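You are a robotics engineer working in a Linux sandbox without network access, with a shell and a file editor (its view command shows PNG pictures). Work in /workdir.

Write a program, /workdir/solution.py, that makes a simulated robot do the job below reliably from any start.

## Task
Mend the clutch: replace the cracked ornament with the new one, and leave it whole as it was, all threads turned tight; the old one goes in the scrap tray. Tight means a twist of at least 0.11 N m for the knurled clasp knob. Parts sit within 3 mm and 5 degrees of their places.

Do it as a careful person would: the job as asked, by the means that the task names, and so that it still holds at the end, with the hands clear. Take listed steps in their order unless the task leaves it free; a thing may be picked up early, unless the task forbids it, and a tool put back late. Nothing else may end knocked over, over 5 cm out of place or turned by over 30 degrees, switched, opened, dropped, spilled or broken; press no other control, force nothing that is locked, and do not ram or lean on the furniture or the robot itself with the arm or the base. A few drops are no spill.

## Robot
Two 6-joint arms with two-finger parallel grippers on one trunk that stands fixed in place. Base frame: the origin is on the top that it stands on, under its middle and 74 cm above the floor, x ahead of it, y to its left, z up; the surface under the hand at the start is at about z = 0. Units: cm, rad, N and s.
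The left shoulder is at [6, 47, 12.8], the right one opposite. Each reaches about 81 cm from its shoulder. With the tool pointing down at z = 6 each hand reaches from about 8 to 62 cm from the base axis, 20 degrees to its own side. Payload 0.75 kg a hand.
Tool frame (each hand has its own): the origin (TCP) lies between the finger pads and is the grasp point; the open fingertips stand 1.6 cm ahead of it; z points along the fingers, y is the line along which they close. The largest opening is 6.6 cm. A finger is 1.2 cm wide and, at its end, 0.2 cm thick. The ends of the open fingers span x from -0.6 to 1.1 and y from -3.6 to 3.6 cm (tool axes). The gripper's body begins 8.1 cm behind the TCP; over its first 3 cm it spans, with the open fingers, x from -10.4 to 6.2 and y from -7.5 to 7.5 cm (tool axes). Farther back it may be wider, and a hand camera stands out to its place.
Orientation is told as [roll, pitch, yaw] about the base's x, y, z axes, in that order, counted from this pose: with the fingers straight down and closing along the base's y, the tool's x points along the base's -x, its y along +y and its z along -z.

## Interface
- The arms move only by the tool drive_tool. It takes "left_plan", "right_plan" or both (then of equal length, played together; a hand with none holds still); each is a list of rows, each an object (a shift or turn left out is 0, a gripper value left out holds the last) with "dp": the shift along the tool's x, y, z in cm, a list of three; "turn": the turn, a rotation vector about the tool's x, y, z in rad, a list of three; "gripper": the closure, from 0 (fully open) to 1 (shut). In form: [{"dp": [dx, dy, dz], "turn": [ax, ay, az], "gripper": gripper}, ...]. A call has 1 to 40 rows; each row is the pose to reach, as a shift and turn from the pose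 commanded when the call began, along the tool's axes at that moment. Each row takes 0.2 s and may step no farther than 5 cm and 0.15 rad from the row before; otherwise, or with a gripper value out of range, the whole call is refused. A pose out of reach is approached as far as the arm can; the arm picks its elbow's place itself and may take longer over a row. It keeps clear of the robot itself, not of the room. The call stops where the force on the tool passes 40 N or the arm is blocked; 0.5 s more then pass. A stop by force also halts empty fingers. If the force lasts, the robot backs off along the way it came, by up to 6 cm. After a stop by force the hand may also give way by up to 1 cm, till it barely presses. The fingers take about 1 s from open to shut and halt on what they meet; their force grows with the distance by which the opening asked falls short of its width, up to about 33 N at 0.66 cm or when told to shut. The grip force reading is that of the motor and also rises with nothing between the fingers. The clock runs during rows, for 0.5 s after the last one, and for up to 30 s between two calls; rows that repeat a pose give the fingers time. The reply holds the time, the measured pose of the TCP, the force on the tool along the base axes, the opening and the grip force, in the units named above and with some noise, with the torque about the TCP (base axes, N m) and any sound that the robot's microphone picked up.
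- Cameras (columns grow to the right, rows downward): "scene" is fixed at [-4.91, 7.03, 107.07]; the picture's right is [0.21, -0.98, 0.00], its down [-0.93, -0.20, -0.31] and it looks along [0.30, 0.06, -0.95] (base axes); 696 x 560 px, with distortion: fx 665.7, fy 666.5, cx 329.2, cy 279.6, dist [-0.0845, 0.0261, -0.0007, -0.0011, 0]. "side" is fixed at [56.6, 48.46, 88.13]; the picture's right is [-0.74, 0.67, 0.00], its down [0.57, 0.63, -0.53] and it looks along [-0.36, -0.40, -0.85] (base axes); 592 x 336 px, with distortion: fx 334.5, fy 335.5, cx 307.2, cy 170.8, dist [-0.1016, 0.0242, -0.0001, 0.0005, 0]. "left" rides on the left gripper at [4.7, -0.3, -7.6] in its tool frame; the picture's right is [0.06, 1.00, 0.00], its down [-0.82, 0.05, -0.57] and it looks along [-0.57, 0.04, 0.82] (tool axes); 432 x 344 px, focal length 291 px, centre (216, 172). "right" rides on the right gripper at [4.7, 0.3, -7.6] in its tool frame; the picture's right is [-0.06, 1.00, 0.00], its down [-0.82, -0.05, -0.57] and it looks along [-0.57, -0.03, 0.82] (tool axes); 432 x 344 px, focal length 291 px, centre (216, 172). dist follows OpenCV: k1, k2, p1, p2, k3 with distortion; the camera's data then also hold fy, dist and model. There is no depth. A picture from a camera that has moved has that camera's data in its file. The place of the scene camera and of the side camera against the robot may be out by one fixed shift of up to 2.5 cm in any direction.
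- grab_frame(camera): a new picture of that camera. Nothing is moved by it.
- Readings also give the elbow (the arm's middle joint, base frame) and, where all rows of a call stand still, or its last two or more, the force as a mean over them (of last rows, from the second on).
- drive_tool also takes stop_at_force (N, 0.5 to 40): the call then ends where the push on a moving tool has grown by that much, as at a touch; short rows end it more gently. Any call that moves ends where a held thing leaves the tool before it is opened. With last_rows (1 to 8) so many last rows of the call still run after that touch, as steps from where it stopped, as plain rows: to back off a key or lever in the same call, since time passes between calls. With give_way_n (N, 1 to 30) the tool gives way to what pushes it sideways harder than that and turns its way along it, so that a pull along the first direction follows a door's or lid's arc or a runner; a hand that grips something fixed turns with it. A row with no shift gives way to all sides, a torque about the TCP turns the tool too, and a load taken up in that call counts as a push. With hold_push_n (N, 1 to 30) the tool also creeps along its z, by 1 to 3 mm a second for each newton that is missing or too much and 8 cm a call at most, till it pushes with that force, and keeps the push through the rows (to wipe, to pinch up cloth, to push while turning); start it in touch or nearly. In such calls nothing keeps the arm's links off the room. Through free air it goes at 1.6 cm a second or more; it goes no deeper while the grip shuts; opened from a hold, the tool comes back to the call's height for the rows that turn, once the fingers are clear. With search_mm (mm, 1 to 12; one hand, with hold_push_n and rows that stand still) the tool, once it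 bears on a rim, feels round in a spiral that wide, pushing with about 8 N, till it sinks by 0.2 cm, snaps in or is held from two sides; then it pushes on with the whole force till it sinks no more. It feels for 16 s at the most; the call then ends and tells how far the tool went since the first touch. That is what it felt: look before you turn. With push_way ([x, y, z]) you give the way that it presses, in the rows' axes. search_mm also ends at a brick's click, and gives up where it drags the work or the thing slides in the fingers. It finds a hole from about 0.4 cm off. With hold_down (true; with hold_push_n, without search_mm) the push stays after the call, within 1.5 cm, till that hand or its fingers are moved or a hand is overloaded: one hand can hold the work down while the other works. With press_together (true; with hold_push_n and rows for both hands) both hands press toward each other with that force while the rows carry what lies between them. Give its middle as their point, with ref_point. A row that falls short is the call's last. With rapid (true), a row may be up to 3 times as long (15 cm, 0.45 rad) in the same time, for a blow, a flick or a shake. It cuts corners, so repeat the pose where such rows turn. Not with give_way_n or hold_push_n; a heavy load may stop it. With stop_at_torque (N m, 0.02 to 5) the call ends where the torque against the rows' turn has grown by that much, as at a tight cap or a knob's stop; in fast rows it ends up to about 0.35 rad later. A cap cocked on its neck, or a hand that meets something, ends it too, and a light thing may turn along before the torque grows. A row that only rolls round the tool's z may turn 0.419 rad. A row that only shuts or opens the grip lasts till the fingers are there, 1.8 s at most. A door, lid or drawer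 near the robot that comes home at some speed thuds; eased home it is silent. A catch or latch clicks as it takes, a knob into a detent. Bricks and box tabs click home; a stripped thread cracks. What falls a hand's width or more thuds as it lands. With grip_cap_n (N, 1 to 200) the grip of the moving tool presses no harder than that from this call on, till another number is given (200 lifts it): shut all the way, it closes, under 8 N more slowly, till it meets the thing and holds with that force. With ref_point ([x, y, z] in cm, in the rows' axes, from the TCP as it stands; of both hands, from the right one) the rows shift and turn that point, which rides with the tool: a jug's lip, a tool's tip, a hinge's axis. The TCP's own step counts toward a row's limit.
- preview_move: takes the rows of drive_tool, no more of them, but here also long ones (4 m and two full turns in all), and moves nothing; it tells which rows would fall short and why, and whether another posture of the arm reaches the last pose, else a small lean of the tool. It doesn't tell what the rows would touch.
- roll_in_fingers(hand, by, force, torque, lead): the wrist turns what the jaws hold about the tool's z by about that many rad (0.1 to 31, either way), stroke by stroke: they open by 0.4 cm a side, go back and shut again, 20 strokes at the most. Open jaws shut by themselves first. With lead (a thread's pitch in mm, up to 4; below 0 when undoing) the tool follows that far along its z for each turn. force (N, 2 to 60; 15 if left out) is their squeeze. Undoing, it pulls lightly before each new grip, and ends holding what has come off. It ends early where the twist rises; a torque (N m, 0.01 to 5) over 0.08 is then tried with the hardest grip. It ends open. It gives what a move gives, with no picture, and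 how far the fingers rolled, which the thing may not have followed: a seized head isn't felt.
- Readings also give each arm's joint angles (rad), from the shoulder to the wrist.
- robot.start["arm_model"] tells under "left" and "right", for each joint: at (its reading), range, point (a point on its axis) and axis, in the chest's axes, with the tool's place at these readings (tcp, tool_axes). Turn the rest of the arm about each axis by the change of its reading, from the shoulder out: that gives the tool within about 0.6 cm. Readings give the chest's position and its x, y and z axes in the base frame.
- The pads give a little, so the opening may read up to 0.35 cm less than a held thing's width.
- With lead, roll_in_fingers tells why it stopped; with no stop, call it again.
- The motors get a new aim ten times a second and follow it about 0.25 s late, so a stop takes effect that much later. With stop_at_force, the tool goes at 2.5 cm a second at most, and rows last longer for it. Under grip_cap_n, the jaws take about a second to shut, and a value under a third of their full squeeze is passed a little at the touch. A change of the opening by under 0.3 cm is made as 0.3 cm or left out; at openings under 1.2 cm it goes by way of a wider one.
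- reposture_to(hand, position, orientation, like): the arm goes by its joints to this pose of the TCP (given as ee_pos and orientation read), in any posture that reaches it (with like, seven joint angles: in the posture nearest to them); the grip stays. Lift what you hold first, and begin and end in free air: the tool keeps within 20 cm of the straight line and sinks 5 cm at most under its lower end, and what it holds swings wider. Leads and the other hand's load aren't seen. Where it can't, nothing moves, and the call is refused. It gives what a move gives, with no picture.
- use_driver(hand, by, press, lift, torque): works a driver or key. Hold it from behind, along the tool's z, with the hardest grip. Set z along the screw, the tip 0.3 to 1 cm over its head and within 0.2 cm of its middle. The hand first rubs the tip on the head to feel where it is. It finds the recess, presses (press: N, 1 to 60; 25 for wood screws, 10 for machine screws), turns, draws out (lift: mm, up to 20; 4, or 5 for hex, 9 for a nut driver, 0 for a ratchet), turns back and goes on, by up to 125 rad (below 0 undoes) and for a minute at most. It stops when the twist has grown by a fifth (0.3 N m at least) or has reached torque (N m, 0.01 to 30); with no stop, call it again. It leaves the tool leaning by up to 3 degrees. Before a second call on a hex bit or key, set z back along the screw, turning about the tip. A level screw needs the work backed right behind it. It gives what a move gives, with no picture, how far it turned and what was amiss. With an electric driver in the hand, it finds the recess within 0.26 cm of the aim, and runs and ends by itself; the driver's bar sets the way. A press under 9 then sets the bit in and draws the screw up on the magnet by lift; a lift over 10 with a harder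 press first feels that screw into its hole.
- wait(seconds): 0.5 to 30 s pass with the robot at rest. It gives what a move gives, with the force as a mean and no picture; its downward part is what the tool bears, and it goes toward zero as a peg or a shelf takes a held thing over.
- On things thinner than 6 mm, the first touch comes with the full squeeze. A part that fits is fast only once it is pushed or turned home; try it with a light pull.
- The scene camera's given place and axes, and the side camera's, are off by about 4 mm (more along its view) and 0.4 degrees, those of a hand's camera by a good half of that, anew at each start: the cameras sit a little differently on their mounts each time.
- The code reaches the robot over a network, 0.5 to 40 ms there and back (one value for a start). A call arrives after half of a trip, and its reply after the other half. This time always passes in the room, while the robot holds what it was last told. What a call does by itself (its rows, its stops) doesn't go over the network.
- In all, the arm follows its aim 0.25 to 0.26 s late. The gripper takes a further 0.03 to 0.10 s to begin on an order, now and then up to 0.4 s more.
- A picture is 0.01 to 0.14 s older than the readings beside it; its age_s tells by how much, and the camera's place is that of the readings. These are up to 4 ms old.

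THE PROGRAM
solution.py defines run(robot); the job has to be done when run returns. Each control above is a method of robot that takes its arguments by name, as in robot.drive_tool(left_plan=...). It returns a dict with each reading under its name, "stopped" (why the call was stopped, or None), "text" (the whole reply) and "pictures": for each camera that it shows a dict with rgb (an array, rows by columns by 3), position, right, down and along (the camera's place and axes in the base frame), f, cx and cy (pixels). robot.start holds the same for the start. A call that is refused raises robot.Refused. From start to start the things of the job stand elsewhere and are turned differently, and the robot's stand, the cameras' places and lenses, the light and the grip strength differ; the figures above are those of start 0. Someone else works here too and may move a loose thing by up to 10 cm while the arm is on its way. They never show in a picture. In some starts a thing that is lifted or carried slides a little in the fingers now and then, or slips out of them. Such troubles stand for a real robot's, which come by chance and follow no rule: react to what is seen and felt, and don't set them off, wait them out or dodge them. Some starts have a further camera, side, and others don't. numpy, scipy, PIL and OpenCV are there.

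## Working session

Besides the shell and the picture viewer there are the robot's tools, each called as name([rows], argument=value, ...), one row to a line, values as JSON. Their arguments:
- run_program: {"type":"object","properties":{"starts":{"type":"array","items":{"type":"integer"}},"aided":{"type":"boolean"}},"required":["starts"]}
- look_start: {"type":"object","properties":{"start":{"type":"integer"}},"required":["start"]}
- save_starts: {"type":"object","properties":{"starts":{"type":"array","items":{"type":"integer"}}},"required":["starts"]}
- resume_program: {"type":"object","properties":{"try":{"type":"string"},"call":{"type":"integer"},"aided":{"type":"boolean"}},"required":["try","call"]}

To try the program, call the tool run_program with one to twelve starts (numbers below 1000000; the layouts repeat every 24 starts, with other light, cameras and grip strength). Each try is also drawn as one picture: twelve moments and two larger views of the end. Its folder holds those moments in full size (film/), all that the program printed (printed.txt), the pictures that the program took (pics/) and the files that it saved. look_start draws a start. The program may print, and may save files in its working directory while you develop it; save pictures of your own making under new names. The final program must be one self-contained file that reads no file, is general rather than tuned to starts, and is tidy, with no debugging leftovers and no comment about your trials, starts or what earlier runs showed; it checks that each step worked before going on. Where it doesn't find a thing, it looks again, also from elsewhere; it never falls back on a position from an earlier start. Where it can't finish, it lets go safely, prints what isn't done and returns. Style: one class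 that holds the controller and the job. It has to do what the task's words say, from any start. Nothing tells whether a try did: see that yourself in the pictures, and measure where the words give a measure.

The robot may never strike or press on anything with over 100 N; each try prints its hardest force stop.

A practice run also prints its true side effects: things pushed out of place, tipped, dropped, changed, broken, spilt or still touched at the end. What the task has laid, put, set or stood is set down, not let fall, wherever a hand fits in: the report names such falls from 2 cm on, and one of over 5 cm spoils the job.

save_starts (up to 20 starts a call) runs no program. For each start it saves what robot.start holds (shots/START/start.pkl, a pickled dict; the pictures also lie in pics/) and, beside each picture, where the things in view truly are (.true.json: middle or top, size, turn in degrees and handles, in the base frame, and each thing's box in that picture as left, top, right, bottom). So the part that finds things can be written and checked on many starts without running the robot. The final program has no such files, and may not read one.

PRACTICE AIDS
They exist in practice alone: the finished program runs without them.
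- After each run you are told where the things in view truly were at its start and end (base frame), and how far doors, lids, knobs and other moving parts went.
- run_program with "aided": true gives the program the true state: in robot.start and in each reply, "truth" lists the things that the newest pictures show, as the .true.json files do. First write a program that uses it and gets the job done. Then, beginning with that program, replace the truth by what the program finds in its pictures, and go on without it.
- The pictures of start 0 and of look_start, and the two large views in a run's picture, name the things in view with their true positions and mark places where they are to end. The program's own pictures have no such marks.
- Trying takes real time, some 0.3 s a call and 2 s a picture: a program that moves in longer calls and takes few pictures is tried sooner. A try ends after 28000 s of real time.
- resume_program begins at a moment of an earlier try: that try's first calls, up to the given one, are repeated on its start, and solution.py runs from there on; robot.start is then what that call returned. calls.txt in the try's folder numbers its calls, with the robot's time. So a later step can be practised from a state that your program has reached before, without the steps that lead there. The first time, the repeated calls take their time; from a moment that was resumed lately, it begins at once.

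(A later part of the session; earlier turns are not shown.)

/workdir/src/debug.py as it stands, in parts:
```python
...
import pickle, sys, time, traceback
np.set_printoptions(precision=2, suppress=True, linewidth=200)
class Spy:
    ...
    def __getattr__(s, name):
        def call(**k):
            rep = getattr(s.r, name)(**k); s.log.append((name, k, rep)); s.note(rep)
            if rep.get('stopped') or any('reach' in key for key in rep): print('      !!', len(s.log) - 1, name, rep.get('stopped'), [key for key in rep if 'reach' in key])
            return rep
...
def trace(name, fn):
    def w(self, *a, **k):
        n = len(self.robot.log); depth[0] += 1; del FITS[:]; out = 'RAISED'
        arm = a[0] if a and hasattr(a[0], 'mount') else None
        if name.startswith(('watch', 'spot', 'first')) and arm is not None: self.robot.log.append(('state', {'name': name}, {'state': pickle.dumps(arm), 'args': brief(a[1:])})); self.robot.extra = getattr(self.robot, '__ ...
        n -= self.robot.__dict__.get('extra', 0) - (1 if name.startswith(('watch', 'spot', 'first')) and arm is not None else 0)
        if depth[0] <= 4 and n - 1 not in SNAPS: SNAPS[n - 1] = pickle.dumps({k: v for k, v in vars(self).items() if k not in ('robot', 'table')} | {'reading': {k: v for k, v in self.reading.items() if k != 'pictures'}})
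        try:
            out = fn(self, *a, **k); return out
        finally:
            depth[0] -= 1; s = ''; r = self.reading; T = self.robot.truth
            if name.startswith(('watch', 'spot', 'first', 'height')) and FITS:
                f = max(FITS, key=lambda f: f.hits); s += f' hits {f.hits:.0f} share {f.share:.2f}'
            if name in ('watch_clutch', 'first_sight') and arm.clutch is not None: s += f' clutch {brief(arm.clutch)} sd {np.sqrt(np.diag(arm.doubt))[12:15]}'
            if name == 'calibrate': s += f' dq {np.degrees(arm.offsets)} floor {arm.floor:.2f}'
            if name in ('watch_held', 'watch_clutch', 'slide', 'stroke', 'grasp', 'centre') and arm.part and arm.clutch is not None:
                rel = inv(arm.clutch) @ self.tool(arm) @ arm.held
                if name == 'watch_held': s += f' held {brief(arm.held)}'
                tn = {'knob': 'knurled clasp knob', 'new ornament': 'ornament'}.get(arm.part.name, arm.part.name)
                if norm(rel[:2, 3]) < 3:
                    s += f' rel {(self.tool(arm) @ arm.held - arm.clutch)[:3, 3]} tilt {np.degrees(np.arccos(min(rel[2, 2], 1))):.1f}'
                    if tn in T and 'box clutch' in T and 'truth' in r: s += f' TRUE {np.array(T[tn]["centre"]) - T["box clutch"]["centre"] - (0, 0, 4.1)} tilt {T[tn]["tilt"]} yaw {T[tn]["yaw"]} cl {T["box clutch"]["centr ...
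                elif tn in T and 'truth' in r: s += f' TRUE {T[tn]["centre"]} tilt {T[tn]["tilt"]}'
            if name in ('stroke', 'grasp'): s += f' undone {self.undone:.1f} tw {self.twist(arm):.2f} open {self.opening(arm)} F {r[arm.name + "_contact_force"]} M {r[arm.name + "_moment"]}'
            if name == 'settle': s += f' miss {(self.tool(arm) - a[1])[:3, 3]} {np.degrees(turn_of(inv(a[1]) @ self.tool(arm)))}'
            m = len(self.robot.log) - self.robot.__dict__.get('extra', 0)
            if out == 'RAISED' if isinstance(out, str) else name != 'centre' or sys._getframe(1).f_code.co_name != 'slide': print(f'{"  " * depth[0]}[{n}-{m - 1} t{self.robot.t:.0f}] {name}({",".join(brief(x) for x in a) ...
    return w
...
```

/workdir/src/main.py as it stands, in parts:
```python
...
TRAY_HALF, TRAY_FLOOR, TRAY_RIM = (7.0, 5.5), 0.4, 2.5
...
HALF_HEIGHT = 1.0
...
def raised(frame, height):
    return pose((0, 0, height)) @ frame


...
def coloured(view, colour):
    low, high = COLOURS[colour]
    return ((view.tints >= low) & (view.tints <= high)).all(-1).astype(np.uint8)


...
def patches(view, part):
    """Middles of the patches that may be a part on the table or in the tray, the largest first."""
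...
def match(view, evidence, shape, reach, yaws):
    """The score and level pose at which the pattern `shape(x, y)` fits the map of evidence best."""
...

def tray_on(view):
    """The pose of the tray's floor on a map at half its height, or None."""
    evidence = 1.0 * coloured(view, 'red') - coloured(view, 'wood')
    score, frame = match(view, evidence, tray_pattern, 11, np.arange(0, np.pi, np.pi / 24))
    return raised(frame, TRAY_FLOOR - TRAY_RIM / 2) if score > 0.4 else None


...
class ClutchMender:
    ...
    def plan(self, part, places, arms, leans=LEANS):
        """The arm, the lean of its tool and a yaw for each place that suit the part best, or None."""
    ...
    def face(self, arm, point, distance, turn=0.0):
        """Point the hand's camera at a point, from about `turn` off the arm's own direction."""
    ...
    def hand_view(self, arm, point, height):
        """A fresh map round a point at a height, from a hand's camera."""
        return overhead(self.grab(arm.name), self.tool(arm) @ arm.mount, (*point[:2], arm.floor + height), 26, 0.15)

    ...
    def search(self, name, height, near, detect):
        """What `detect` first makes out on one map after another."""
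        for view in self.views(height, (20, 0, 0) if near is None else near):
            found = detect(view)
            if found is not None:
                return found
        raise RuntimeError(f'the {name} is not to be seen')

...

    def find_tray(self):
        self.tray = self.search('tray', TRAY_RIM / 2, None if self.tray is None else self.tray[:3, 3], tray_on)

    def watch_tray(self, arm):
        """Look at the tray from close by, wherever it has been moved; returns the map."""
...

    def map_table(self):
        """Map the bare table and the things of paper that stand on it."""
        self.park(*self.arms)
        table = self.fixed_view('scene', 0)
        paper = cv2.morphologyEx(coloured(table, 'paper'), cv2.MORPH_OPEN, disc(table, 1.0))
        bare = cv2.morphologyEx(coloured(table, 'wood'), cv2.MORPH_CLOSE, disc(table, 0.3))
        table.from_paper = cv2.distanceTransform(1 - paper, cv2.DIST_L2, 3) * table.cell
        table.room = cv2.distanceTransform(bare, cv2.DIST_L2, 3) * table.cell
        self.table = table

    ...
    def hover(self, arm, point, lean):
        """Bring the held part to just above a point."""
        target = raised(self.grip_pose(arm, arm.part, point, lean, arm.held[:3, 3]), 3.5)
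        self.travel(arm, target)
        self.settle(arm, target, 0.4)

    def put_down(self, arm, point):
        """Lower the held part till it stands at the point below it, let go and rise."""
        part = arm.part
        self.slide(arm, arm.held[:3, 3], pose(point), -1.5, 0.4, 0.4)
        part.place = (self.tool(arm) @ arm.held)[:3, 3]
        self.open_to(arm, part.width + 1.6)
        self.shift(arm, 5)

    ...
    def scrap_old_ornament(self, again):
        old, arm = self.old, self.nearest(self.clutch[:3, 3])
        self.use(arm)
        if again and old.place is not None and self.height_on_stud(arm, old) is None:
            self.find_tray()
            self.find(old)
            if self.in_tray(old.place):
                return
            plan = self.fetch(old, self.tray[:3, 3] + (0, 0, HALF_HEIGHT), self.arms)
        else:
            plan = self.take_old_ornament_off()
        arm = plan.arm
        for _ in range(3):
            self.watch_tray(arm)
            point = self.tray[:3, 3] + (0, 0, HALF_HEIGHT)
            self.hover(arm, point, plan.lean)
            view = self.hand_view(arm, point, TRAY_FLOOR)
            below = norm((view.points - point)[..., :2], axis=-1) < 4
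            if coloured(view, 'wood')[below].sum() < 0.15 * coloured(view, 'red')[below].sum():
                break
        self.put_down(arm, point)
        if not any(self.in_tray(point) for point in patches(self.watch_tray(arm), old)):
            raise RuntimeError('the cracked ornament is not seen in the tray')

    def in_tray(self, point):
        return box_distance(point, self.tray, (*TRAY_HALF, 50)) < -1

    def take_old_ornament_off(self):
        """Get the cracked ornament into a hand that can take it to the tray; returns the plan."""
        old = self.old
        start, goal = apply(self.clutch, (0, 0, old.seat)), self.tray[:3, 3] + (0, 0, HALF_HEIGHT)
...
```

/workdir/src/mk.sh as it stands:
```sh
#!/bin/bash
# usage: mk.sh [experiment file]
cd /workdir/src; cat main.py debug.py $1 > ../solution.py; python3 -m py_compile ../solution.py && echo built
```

```bash
cd /workdir && python3 - <<'E'
p='src/main.py'; s=open(p).read()
s=s.replace('''def tray_on(view):
    """The pose of the tray's floor on a map at half its height, or None."""
    evidence = 1.0 * coloured(view, 'red') - coloured(view, 'wood')
    score, frame = match(view, evidence, tray_pattern, 11, np.arange(0, np.pi, np.pi / 24))
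    return raised(frame, TRAY_FLOOR - TRAY_RIM / 2) if score > 0.4 else None
''','''def tray_on(view, least=0.45):
    """The pose of the tray's floor on a map at the height of its rim, or None."""
    evidence = 1.0 * coloured(view, 'red') - coloured(view, 'wood')
    score, frame = match(view, evidence, tray_pattern, 11, np.arange(0, np.pi, np.pi / 24))
    return raised(frame, TRAY_FLOOR - TRAY_RIM) if score > least else None
''')
a=s.index("    def find_tray"); b=s.index("    def map_table")
s=s[:a]+'''    def find_tray(self):
        self.tray = self.search('tray', TRAY_RIM, None if self.tray is None else self.tray[:3, 3], tray_on)

'''+s[b:]
a=s.index("        arm = plan.arm\n        for _ in range(3):\n            self.watch_tray"); b=s.index("    def in_tray")
s=s[:a]+'''        arm = plan.arm
        for _ in range(5):
            point = np.r_[self.tray[:2, 3], arm.floor + TRAY_FLOOR + HALF_HEIGHT]
            self.hover(arm, point, plan.lean)
            seen = tray_on(self.hand_view(arm, point, TRAY_RIM), 0.22)
            if seen is None:
                self.find_tray()
                continue
            self.tray = seen
            if norm(seen[:2, 3] - point[:2]) < 1.2:
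                break
        else:
            raise RuntimeError('the tray does not keep still')
        self.put_down(arm, point)
        self.face(arm, point, 22)
        if not any(self.in_tray(point) for point in patches(self.hand_view(arm, point, TRAY_FLOOR + HALF_HEIGHT), old)):
            raise RuntimeError('the cracked ornament is not seen in the tray')

'''+s[b:]
open(p,'w').write(s)
p='src/debug.py'; s=open(p).read()
s=s.replace("np.set_printoptions(precision=2","""import builtins
TRACE = open('trace.txt', 'w')
def tr(*a): builtins.print(*a, file=TRACE, flush=True)
def print(*a): builtins.print(*a); tr(*a)
np.set_printoptions(precision=2""",1)
s=s.replace("any('reach' in key for key in rep): print('      !!', len(s.log) - 1, name, rep.get('stopped'), [key for key in rep if 'reach' in key])",
 "any('reach' in key or 'sound' in key or 'hear' in key for key in rep): (tr if 'torque grew' in str(rep.get('stopped')) else print)('      !!', len(s.log) - 1 - s.__dict__.get('extra', 0), name, rep.get('stopped'), [(key[:60], rep[key]) for key in rep if 'reach' in key or 'sound' in key or 'hear' in key])")
s=s.replace("!= 'slide': print(f'{","!= 'slide': (print if name == 'tighten' else tr)(f'{")
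open(p,'w').write(s)
E
grep -n "sound" -o runs/016_start0/calls.txt | head -2; head -c 600 runs/016_start0/calls.txt; src/mk.sh
```

```text
1 1.4 s drive_tool
2 2.4 s drive_tool
3 2.4 s grab_frame
4 2.5 s grab_frame
5 3.1 s grab_frame
6 4.1 s drive_tool
7 4.1 s grab_frame
8 7.0 s drive_tool
9 7.0 s grab_frame
10 11.2 s drive_tool
11 11.2 s grab_frame
12 15.7 s drive_tool
13 15.7 s grab_frame
14 16.5 s drive_tool
15 21.0 s drive_tool
16 21.7 s drive_tool
17 21.7 s grab_frame
18 22.8 s drive_tool
19 23.5 s drive_tool
20 24.2 s drive_tool
21 24.2 s grab_frame
22 25.1 s drive_tool
23 25.8 s drive_tool
24 26.5 s drive_tool
25 27.3 s drive_tool
26 28.0 s drive_tool
27 28.9 s drive_tool
28 29.6 s drive_tool
29 30.8 s drive_tool
30 32.7 sbuilt
```

run_program(starts=[1,2,3,4,5,6], aided=true)

```text
start 1: the program ran to its end; ended at 436 s after 355 calls; force stops 0; side effects: none; picture: runs/017_start1/film.png
truly, at the start (base frame, cm): ornament middle [25.2, -13.5, 1.0], turned -37.0 degrees; knurled clasp knob middle [14.0, 5.0, 15.1], turned -90.0 degrees; cracked ornament middle [14.0, 5.0, 13.1], turned -90.0 degrees; scrap tray top [22.6, 26.1, 0.4], turned -96.0 degrees; leaflet middle [47.4, 16.2, 13.3], turned -76.0 degrees; scrap tray middle [22.6, 26.1, 1.3], turned -96.0 degrees; box clutch middle [14.0, 5.0, 8.0], turned -90.0 degrees; repair ticket middle [50.4, -28.0, 3.1], turned -90.0 degrees
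truly, at the end (base frame, cm): ornament middle [13.9, 5.1, 13.1], turned -135.0 degrees; knurled clasp knob middle [14.0, 5.1, 15.1], turned 179.0 degrees; cracked ornament middle [22.8, 25.9, 1.4], turned -148.0 degrees; scrap tray top [22.6, 26.1, 0.4], turned -96.0 degrees; scrap tray middle [22.6, 26.1, 1.3], turned -96.0 degrees; repair ticket middle [50.4, -28.0, 3.1], turned -90.0 degrees; leaflet middle [47.4, 16.2, 13.3], turned -76.0 degrees; ribbon reel middle [60.8, 50.0, 1.3], turned -40.0 degrees
    [334-347 t425] tighten(left) -> 0.23
The clutch is mended.
real 392 cpu 18 sim 436.2

start 2: the program ran to its end; ended at 183 s after 171 calls; force stops 0; side effects: none; picture: runs/017_start2/film.png
truly, at the start (base frame, cm): ornament middle [40.6, -8.0, 1.0], turned 121.0 degrees; knurled clasp knob middle [29.0, 0.0, 15.1], turned -90.0 degrees; cracked ornament middle [29.0, 0.0, 13.1], turned -90.0 degrees; scrap tray top [28.4, 34.4, 0.4], turned -128.0 degrees; box clutch middle [29.0, 0.0, 8.0], turned -90.0 degrees; scrap tray middle [28.4, 34.4, 1.3], turned -128.0 degrees; leaflet middle [60.1, -3.4, 13.3], turned -75.0 degrees
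truly, at the end (base frame, cm): ornament middle [40.6, -8.0, 1.0], turned 121.0 degrees; knurled clasp knob middle [29.0, 0.1, 15.1], turned -55.0 degrees; cracked ornament middle [28.9, 0.0, 13.1], turned -90.0 degrees; scrap tray top [28.4, 34.4, 0.4], turned -128.0 degrees; scrap tray middle [28.4, 34.4, 1.3], turned -128.0 degrees
Could not take the knob off: the fingers did not get hold of the knob.
Could not take the knob off: the fingers do not get round the knob.
      !! 104 drive_tool None [('right hand out of reach, approached as far as the arm can', 'row 5 (row 5: joint 6 at its end (1 is at the shoulder); short by 0.1 cm and 0.157 rad)')]
Could not take the knob off: the fingers did not get hold of the knob.
      !! 114 drive_tool None [('right hand out of reach, approached as far as the arm can', 'row 1 (row 1: joint 6 at its end (1 is at the shoulder); short by 0.2 cm and 0.122 rad)')]
      !! 115 drive_tool None [('right hand out of reach, approached as far as the arm can', 'row 1 (row 1: joint 6 at its end (1 is at the shoulder); short by 0.2 cm and 0.122 rad)')]
      !! 116 drive_tool None [('right hand out of reach, approached as far as the arm can', 'row 1 (row 1: joint 6 at its end (1 is at the shoulder); short by 0.1 cm and 0.122 rad)')]
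Could not take the knob off: the right arm does not get to its place.
Could not take the knob off: the right arm does not get to its place.
Could not take the knob off: the right arm does not get to its place.
Not done: take the knob off; put the cracked ornament in the tray; fit the new ornament; screw the knob on tight.
real 126 cpu 9 sim 183.1

start 3: the program ran to its end; ended at 721 s after 650 calls; force stops 0; side effects: none; picture: runs/017_start3/film.png
truly, at the start (base frame, cm): ornament middle [38.7, 0.4, 1.0], turned -6.0 degrees; knurled clasp knob middle [29.0, 5.0, 15.1], turned -90.0 degrees; cracked ornament middle [29.0, 5.0, 13.1], turned -90.0 degrees; scrap tray top [22.2, 28.2, 0.4], turned -68.0 degrees; scrap tray middle [22.2, 28.2, 1.3], turned -68.0 degrees; box clutch middle [29.0, 5.0, 8.0], turned -90.0 degrees; leaflet middle [61.2, 11.7, 13.3], turned -98.0 degrees
truly, at the end (base frame, cm): ornament middle [29.0, 5.1, 13.1], turned -28.0 degrees; knurled clasp knob middle [29.0, 5.0, 15.1], turned -62.0 degrees; cracked ornament middle [23.0, 28.0, 1.4], turned -143.0 degrees; scrap tray top [22.2, 28.2, 0.4], turned -68.0 degrees; scrap tray middle [22.2, 28.2, 1.3], turned -68.0 degrees
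      !! 296 drive_tool None [('heard', 'thud')]
Could not screw the knob on tight: the fingers did not get hold of the knob.
Could not screw the knob on tight: the knob does not go onto the stud.
    [628-643 t712] tighten(left) -> 0.23
The clutch is mended.
real 650 cpu 26 sim 721.3

start 4: the program ran to its end; ended at 452 s after 367 calls; force stops 0; side effects: none; picture: runs/017_start4/film.png
truly, at the start (base frame, cm): ornament middle [43.3, -4.9, 1.0], turned -160.0 degrees; knurled clasp knob middle [24.0, 5.0, 15.1], turned -90.0 degrees; cracked ornament middle [24.0, 5.0, 13.1], turned -90.0 degrees; scrap tray top [35.0, 27.1, 0.4], turned -70.0 degrees; box clutch middle [24.0, 5.0, 8.0], turned -90.0 degrees; scrap tray middle [35.0, 27.1, 1.3], turned -70.0 degrees; leaflet middle [64.4, 10.0, 13.3], turned -95.0 degrees
truly, at the end (base frame, cm): ornament middle [23.9, 5.1, 13.1], turned -123.0 degrees; knurled clasp knob middle [24.0, 5.1, 15.1], turned 70.0 degrees; cracked ornament middle [35.1, 26.9, 1.4], turned -127.0 degrees; scrap tray top [35.0, 27.1, 0.4], turned -70.0 degrees; scrap tray middle [35.0, 27.1, 1.3], turned -70.0 degrees
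    [344-359 t441] tighten(left) -> 0.19
The clutch is mended.
real 406 cpu 16 sim 451.8

start 5: the program ran to its end; ended at 614 s after 520 calls; force stops 1, the hardest at 40 N; side effects: none; picture: runs/017_start5/film.png
truly, at the start (base frame, cm): ornament middle [27.6, -13.5, 1.0], turned -17.0 degrees; knurled clasp knob middle [24.0, 5.0, 15.1], turned -90.0 degrees; cracked ornament middle [24.0, 5.0, 13.1], turned -90.0 degrees; scrap tray top [23.8, 33.3, 0.4], turned -110.0 degrees; scrap tray middle [23.8, 33.3, 1.3], turned -110.0 degrees; box clutch middle [24.0, 5.0, 8.0], turned -90.0 degrees
truly, at the end (base frame, cm): ornament middle [24.0, 5.2, 13.1], turned 30.0 degrees; knurled clasp knob middle [24.0, 5.1, 15.1], turned -33.0 degrees; cracked ornament middle [23.6, 33.1, 1.4], turned -137.0 degrees; scrap tray top [22.8, 33.4, 0.4], turned -110.0 degrees; scrap tray middle [22.8, 33.4, 1.3], turned -110.0 degrees
      !! 167 drive_tool stopped in row 1 (left hand): the force on the tool passed its limit at 40 N (the readings are from after the stop); the commanded pose is now the measured one []
Could not put the cracked ornament in the tray: the left arm was stopped: stopped in row 1 (left hand): the force on the tool passed its limit at 40 N (the readings are from after the stop); the commanded pose is now the measured one.
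Could not put the cracked ornament in the tray: the cracked ornament does not sit well in the fingers.
Could not screw the knob on tight: the knob is not where it was.
    [499-513 t604] tighten(left) -> 0.28
The clutch is mended.
real 540 cpu 26 sim 613.6

start 6: the program ran to its end; ended at 495 s after 455 calls; force stops 1, the hardest at 40 N; side effects: none; picture: runs/017_start6/film.png
truly, at the start (base frame, cm): ornament middle [16.6, -20.5, 1.0], turned 36.0 degrees; knurled clasp knob middle [24.0, 0.0, 15.1], turned -90.0 degrees; cracked ornament middle [24.0, 0.0, 13.1], turned -90.0 degrees; scrap tray top [17.6, 25.8, 0.4], turned -79.0 degrees; box clutch middle [24.0, 0.0, 8.0], turned -90.0 degrees; scrap tray middle [17.6, 25.8, 1.3], turned -79.0 degrees
truly, at the end (base frame, cm): ornament middle [23.9, -0.1, 13.1], turned 119.0 degrees; knurled clasp knob middle [18.0, -25.4, 1.0], turned 90.0 degrees; cracked ornament middle [18.2, 25.6, 1.4], turned -110.0 degrees; scrap tray top [17.6, 25.7, 0.4], turned -79.0 degrees; leaflet middle [67.1, 0.7, 13.3], turned -93.0 degrees; repair ticket middle [60.4, -33.0, 3.1], turned -90.0 degrees; scrap tray middle [17.6, 25.7, 1.3], turned -79.0 degrees; box clutch middle [23.9, -0.1, 8.0], turned -90.0 degrees
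, 'row 1 (row 1: the arm is stretched; short by 2.6 cm and 0.087 rad)')]
      !! 431 drive_tool None [('right hand out of reach, approached as far as the arm can', 'row 1 (row 1: the arm is stretched; short by 2.7 cm and 0.07 rad)')]
      !! 432 drive_tool None [('right hand out of reach, approached as far as the arm can', 'row 1 (row 1: the arm is stretched; short by 2.5 cm and 0.07 rad)')]
      !! 433 drive_tool None [('right hand out of reach, approached as far as the arm can', 'row 1 (row 1: the arm is stretched; short by 2.6 cm and 0.07 rad)')]
      !! 434 drive_tool None [('right hand out of reach, approached as far as the arm can', 'row 1 (row 1: the arm is stretched; short by 2.7 cm and 0.087 rad)')]
      !! 435 drive_tool None [('right hand out of reach, approached as far as the arm can', 'row 1 (row 1: the arm is stretched; short by 2.5 cm and 0.087 rad)')]
      !! 436 drive_tool None [('right hand out of reach, approached as far as the arm can', 'row 1 (row 1: the arm is stretched; short by 2.4 cm and 0.105 rad)')]
      !! 437 drive_tool None [('right hand out of reach, approached as far as the arm can', 'row 1 (row 1: the arm is stretched; short by 2.4 cm and 0.105 rad)')]
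      !! 438 drive_tool None [('right hand out of reach, approached as far as the arm can', 'row 1 (row 1: the arm is stretched; short by 2.5 cm and 0.105 rad)')]
      !! 439 drive_tool None [('right hand out of reach, approached as far as the arm can', 'row 1 (row 1: the arm is stretched; short by 2.6 cm and 0.087 rad)')]
      !! 440 drive_tool None [('right hand out of reach, approached as far as the arm can', 'row 1 (row 1: the arm is stretched; short by 2.5 cm and 0.07 rad)')]
Could not screw the knob on tight: the fingers did not get hold of the knob.
      !! 444 drive_tool None [('right hand out of reach, approached as far as the arm can', 'row 6 (row 6: the arm is stretched; short by 1.5 cm and 0.087 rad)')]
a move was refused: row 15 steps farther than a row can; nothing moved.
Could not screw the knob on tight: the right arm cannot rise here.
the right arm cannot rise here.
Could not screw the knob on tight: the right arm cannot rise here.
the right arm cannot rise here.
Could not screw the knob on tight: the right arm cannot rise here.
the right arm cannot rise here.
Could not screw the knob on tight: the right arm cannot rise here.
the right arm cannot rise here.
the right arm cannot rise here.
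Not done: screw the knob on tight.
real 432 cpu 29 sim 494.9
```

```bash
cd /workdir; cut -c1-260 runs/017_start2/trace.txt | grep -v "travel(\|centre(\|park(\|use(\|plan(" | head -70
```

```text
    [1-3 t7] map_table() -> None
    [4-4 t7] search(clutch,11.58,None,..) -> T[29.65 -0.3  12.1 ]z[0. 0.]
      [5-5 t7] search(tray,2.50,None,..) -> T[28.9 33.6  0.4]z[0. 0.]
    [5-5 t7] find_tray() -> None
        [8-8 t13] face(right,[29.65 -0.3  12.1 ],24,0) -> None
        [9-9 t13] first_sight(right,..) -> True hits 170 share 0.97 clutch T[30.05 -0.19 12.27]z[0. 0.] sd [0.47 0.67 0.39]
        [10-10 t16] face(right,[30.05 -0.19 12.27],19,1.00) -> None
        [11-11 t16] watch_clutch(right) -> True hits 116 share 0.99 clutch T[29.63 -0.45 12.57]z[0.1 0.1] sd [0.35 0.56 0.34]
        [12-12 t20] face(right,[29.63 -0.45 12.57],19,-1.00) -> None
        [13-13 t20] watch_clutch(right) -> True hits 154 share 0.91 clutch T[29.71 -0.3  12.42]z[ 0.2 -0.1] sd [0.33 0.55 0.33]
      [6-13 t20] calibrate(right) -> None dq [ 0.04  0.13 -0.16 -2.65 -0.43  0.48] floor 0.32
  [1-13 t20] survey(False) -> None
      [15-14 t20] grip_pose(right,knob,[29.72 -0.3  15.42],0) -> T[29.82 -0.31 16.27]z[ 0. -0.]
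      [17-17 t23] watch_clutch(right) -> True hits 131 share 0.97 clutch T[29.7  -0.45 12.2 ]z[0.3 0. ] sd [0.31 0.56 0.34]
      [18-19 t24] settle(right,T[29.82 -0.46 17.25]z[ 0. -0.]) -> None miss [ 0.1  -0.12  0.05] [0.01 0.01 0.1 ]
      [20-20 t24] watch_clutch(right) -> True hits 136 share 0.94 clutch T[29.68 -0.56 12.48]z[ 0.2 -0.1] sd [0.31 0.55 0.32]
      [21-24 t28] slide(right,[0.10,0,0.85],T[29.69 -0.57 15.48]z[ 0.2 -0.1],0) -> True
    [14-24 t28] reach_stud(right,knob,0,0.00) -> None
      [36-36 t37] grasp(right,knob,T[29.69 -0.57 15.48]z[ 0.2 -0.1]) -> RAISED undone 0.0 tw -0.03 open 0.0 F [-3.1, -5.4, 3.0] M [-0.14, -0.03, -0.03]
    [25-36 t37] regrip(right,0.89,0.30) -> RAISED
  [14-36 t37] take_knob_off(False) -> RAISED
Could not take the knob off: the fingers did not get hold of the knob.
  [37-40 t46] let_go() -> None
      [42-41 t47] grip_pose(right,knob,[29.69 -0.57 15.48],0) -> T[29.79 -0.58 16.33]z[ 0. -0.]
      [44-44 t52] watch_clutch(right) -> True hits 99 share 0.98 clutch T[29.63 -0.4  12.26]z[0.8 0. ] sd [0.31 0.56 0.33]
      [45-53 t59] settle(right,T[29.77 -0.41 17.31]z[ 0. -0.]) -> None miss [-0.33 -0.07 -0.1 ] [-0.02  0.18 29.4 ]
      [54-54 t59] watch_clutch(right) -> True hits 111 share 1.00 clutch T[29.56 -0.4  12.5 ]z[ 0.8 -0.1] sd [0.3  0.55 0.32]
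      [55-65 t67] slide(right,[0.10,0,0.85],T[29.61 -0.4  15.5 ]z[ 0.8 -0.1],0) -> False
    [41-65 t67] reach_stud(right,knob,0,0.00) -> RAISED
  [41-65 t67] take_knob_off(True) -> RAISED
Could not take the knob off: the fingers do not get round the knob.
  [66-70 t76] let_go() -> None
      [72-71 t76] grip_pose(right,knob,[29.61 -0.4  15.5 ],0) -> T[29.7  -0.41 16.35]z[ 0. -0.]
      [74-74 t82] watch_clutch(right) -> True hits 110 share 1.00 clutch T[29.52 -0.42 12.37]z[ 1.1 -0.1] sd [0.3  0.56 0.32]
      [75-83 t88] settle(right,T[29.68 -0.43 17.42]z[ 0. -0.]) -> None miss [-0.33 -0.21  0.13] [ 0.22 -0.28 29.33]
      [84-84 t88] watch_clutch(right) -> True hits 105 share 0.96 clutch T[29.5  -0.4  12.55]z[ 0.7 -0.4] sd [0.3  0.55 0.31]
      [85-98 t99] slide(right,[0.10,0,0.85],T[29.54 -0.42 15.55]z[ 0.7 -0.4],0) -> True
    [71-98 t99] reach_stud(right,knob,0,0.00) -> None
      [101-101 t102] grasp(right,knob,T[29.54 -0.42 15.55]z[ 0.7 -0.4]) -> None rel [ 0.01 -0.08  3.06] tilt 0.2 TRUE [-0.1  0.   3. ] tilt 0 yaw -90.0 cl [29.0, 0.0, 8.0] 0 undone 0.0 tw 0.10 open 2.38 F [-0.9, -1.6, -0.3] M [0.09, 0.02, 0.1]
    [99-101 t102] regrip(right,0.80,0.30) -> None
    [102-102 t104] stroke(right,1.40,0.10) -> True rel [-0.14 -0.1   3.06] tilt 0.9 TRUE [-0.1 -0.1  2.9] tilt 1 yaw -56.0 cl [28.9, -0.1, 8.1] 1 undone -0.6 tw -0.11 open 2.38 F [-3.9, -8.0, -3.0] M [0.2, -0.09, -0.11]
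      !! 104 drive_tool None [('right hand out of reach, approached as far as the arm can', 'row 5 (row 5: joint 6 at its end (1 is at the shoulder); short by 0.1 cm and 0.157 rad)')]
      [111-111 t111] grasp(right,knob,T[29.54 -0.42 15.55]z[ 0.7 -0.4]) -> RAISED undone -0.6 tw 0.09 open 0.0 F [-1.8, -3.7, 3.8] M [-0.03, 0.04, 0.09]
    [103-111 t111] regrip(right,-2.60) -> RAISED
  [71-111 t111] take_knob_off(True) -> RAISED
Could not take the knob off: the fingers did not get hold of the knob.
      !! 114 drive_tool None [('right hand out of reach, approached as far as the arm can', 'row 1 (row 1: joint 6 at its end (1 is at the shoulder); short by 0.2 cm and 0.122 rad)')]
      !! 115 drive_tool None [('right hand out of reach, approached as far as the arm can', 'row 1 (row 1: joint 6 at its end (1 is at the shoulder); short by 0.2 cm and 0.122 rad)')]
      !! 116 drive_tool None [('right hand out of reach, approached as far as the arm can', 'row 1 (row 1: joint 6 at its end (1 is at the shoulder); short by 0.1 cm and 0.122 rad)')]
  [112-118 t124] let_go() -> None
      [120-119 t124] grip_pose(right,knob,[29.54 -0.42 15.54],0) -> T[29.64 -0.43 16.39]z[ 0. -0.]
      [122-122 t129] watch_clutch(right) -> True hits 98 share 0.96 clutch T[29.32 -0.32 12.3 ]z[ 0.3 -0. ] sd [0.3  0.55 0.31]
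      [123-131 t136] settle(right,T[29.43 -0.33 17.34]z[ 0. -0.]) -> RAISED miss [ 0.02 -0.09 -2.13] [0.79 0.29 0.15]
    [119-131 t136] reach_stud(right,knob,0,-0.01) -> RAISED
  [119-131 t136] take_knob_off(True) -> RAISED
Could not take the knob off: the right arm does not get to its place.
  [132-135 t143] let_go() -> None
      [137-136 t144] grip_pose(right,knob,[29.33 -0.32 15.29],0) -> T[29.43 -0.33 16.14]z[ 0. -0.]
      [139-139 t149] watch_clutch(right) -> True hits 126 share 0.98 clutch T[29.39 -0.28 12.36]z[ 0.2 -0.1] sd [0.3  0.55 0.31]
      [140-148 t156] settle(right,T[29.5 -0.3 17.4]z[ 0. -0.]) -> RAISED miss [-0.01 -0.35 -1.92] [0.98 0.44 0.23]
    [136-148 t156] reach_stud(right,knob,0,-0.01) -> RAISED
  [136-148 t156] take_knob_off(True) -> RAISED
Could not take the knob off: the right arm does not get to its place.
  [149-152 t162] let_go() -> None
      [154-153 t163] grip_pose(right,knob,[29.4  -0.29 15.35],0) -> T[29.5 -0.3 16.2]z[ 0. -0.]
      [156-156 t168] watch_clutch(right) -> True hits 130 share 0.97 clutch T[29.43 -0.34 12.25]z[0.1 0. ] sd [0.3  0.55 0.31]
      [157-165 t175] settle(right,T[29.53 -0.35 17.29]z[ 0. -0.]) -> RAISED miss [-0.02 -0.17 -2.06] [1.05 0.4  0.12]
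    [153-165 t175] reach_stud(right,knob,0,-0.01) -> RAISED
  [153-165 t175] take_knob_off(True) -> RAISED
Could not take the knob off: the right arm does not get to its place.
```

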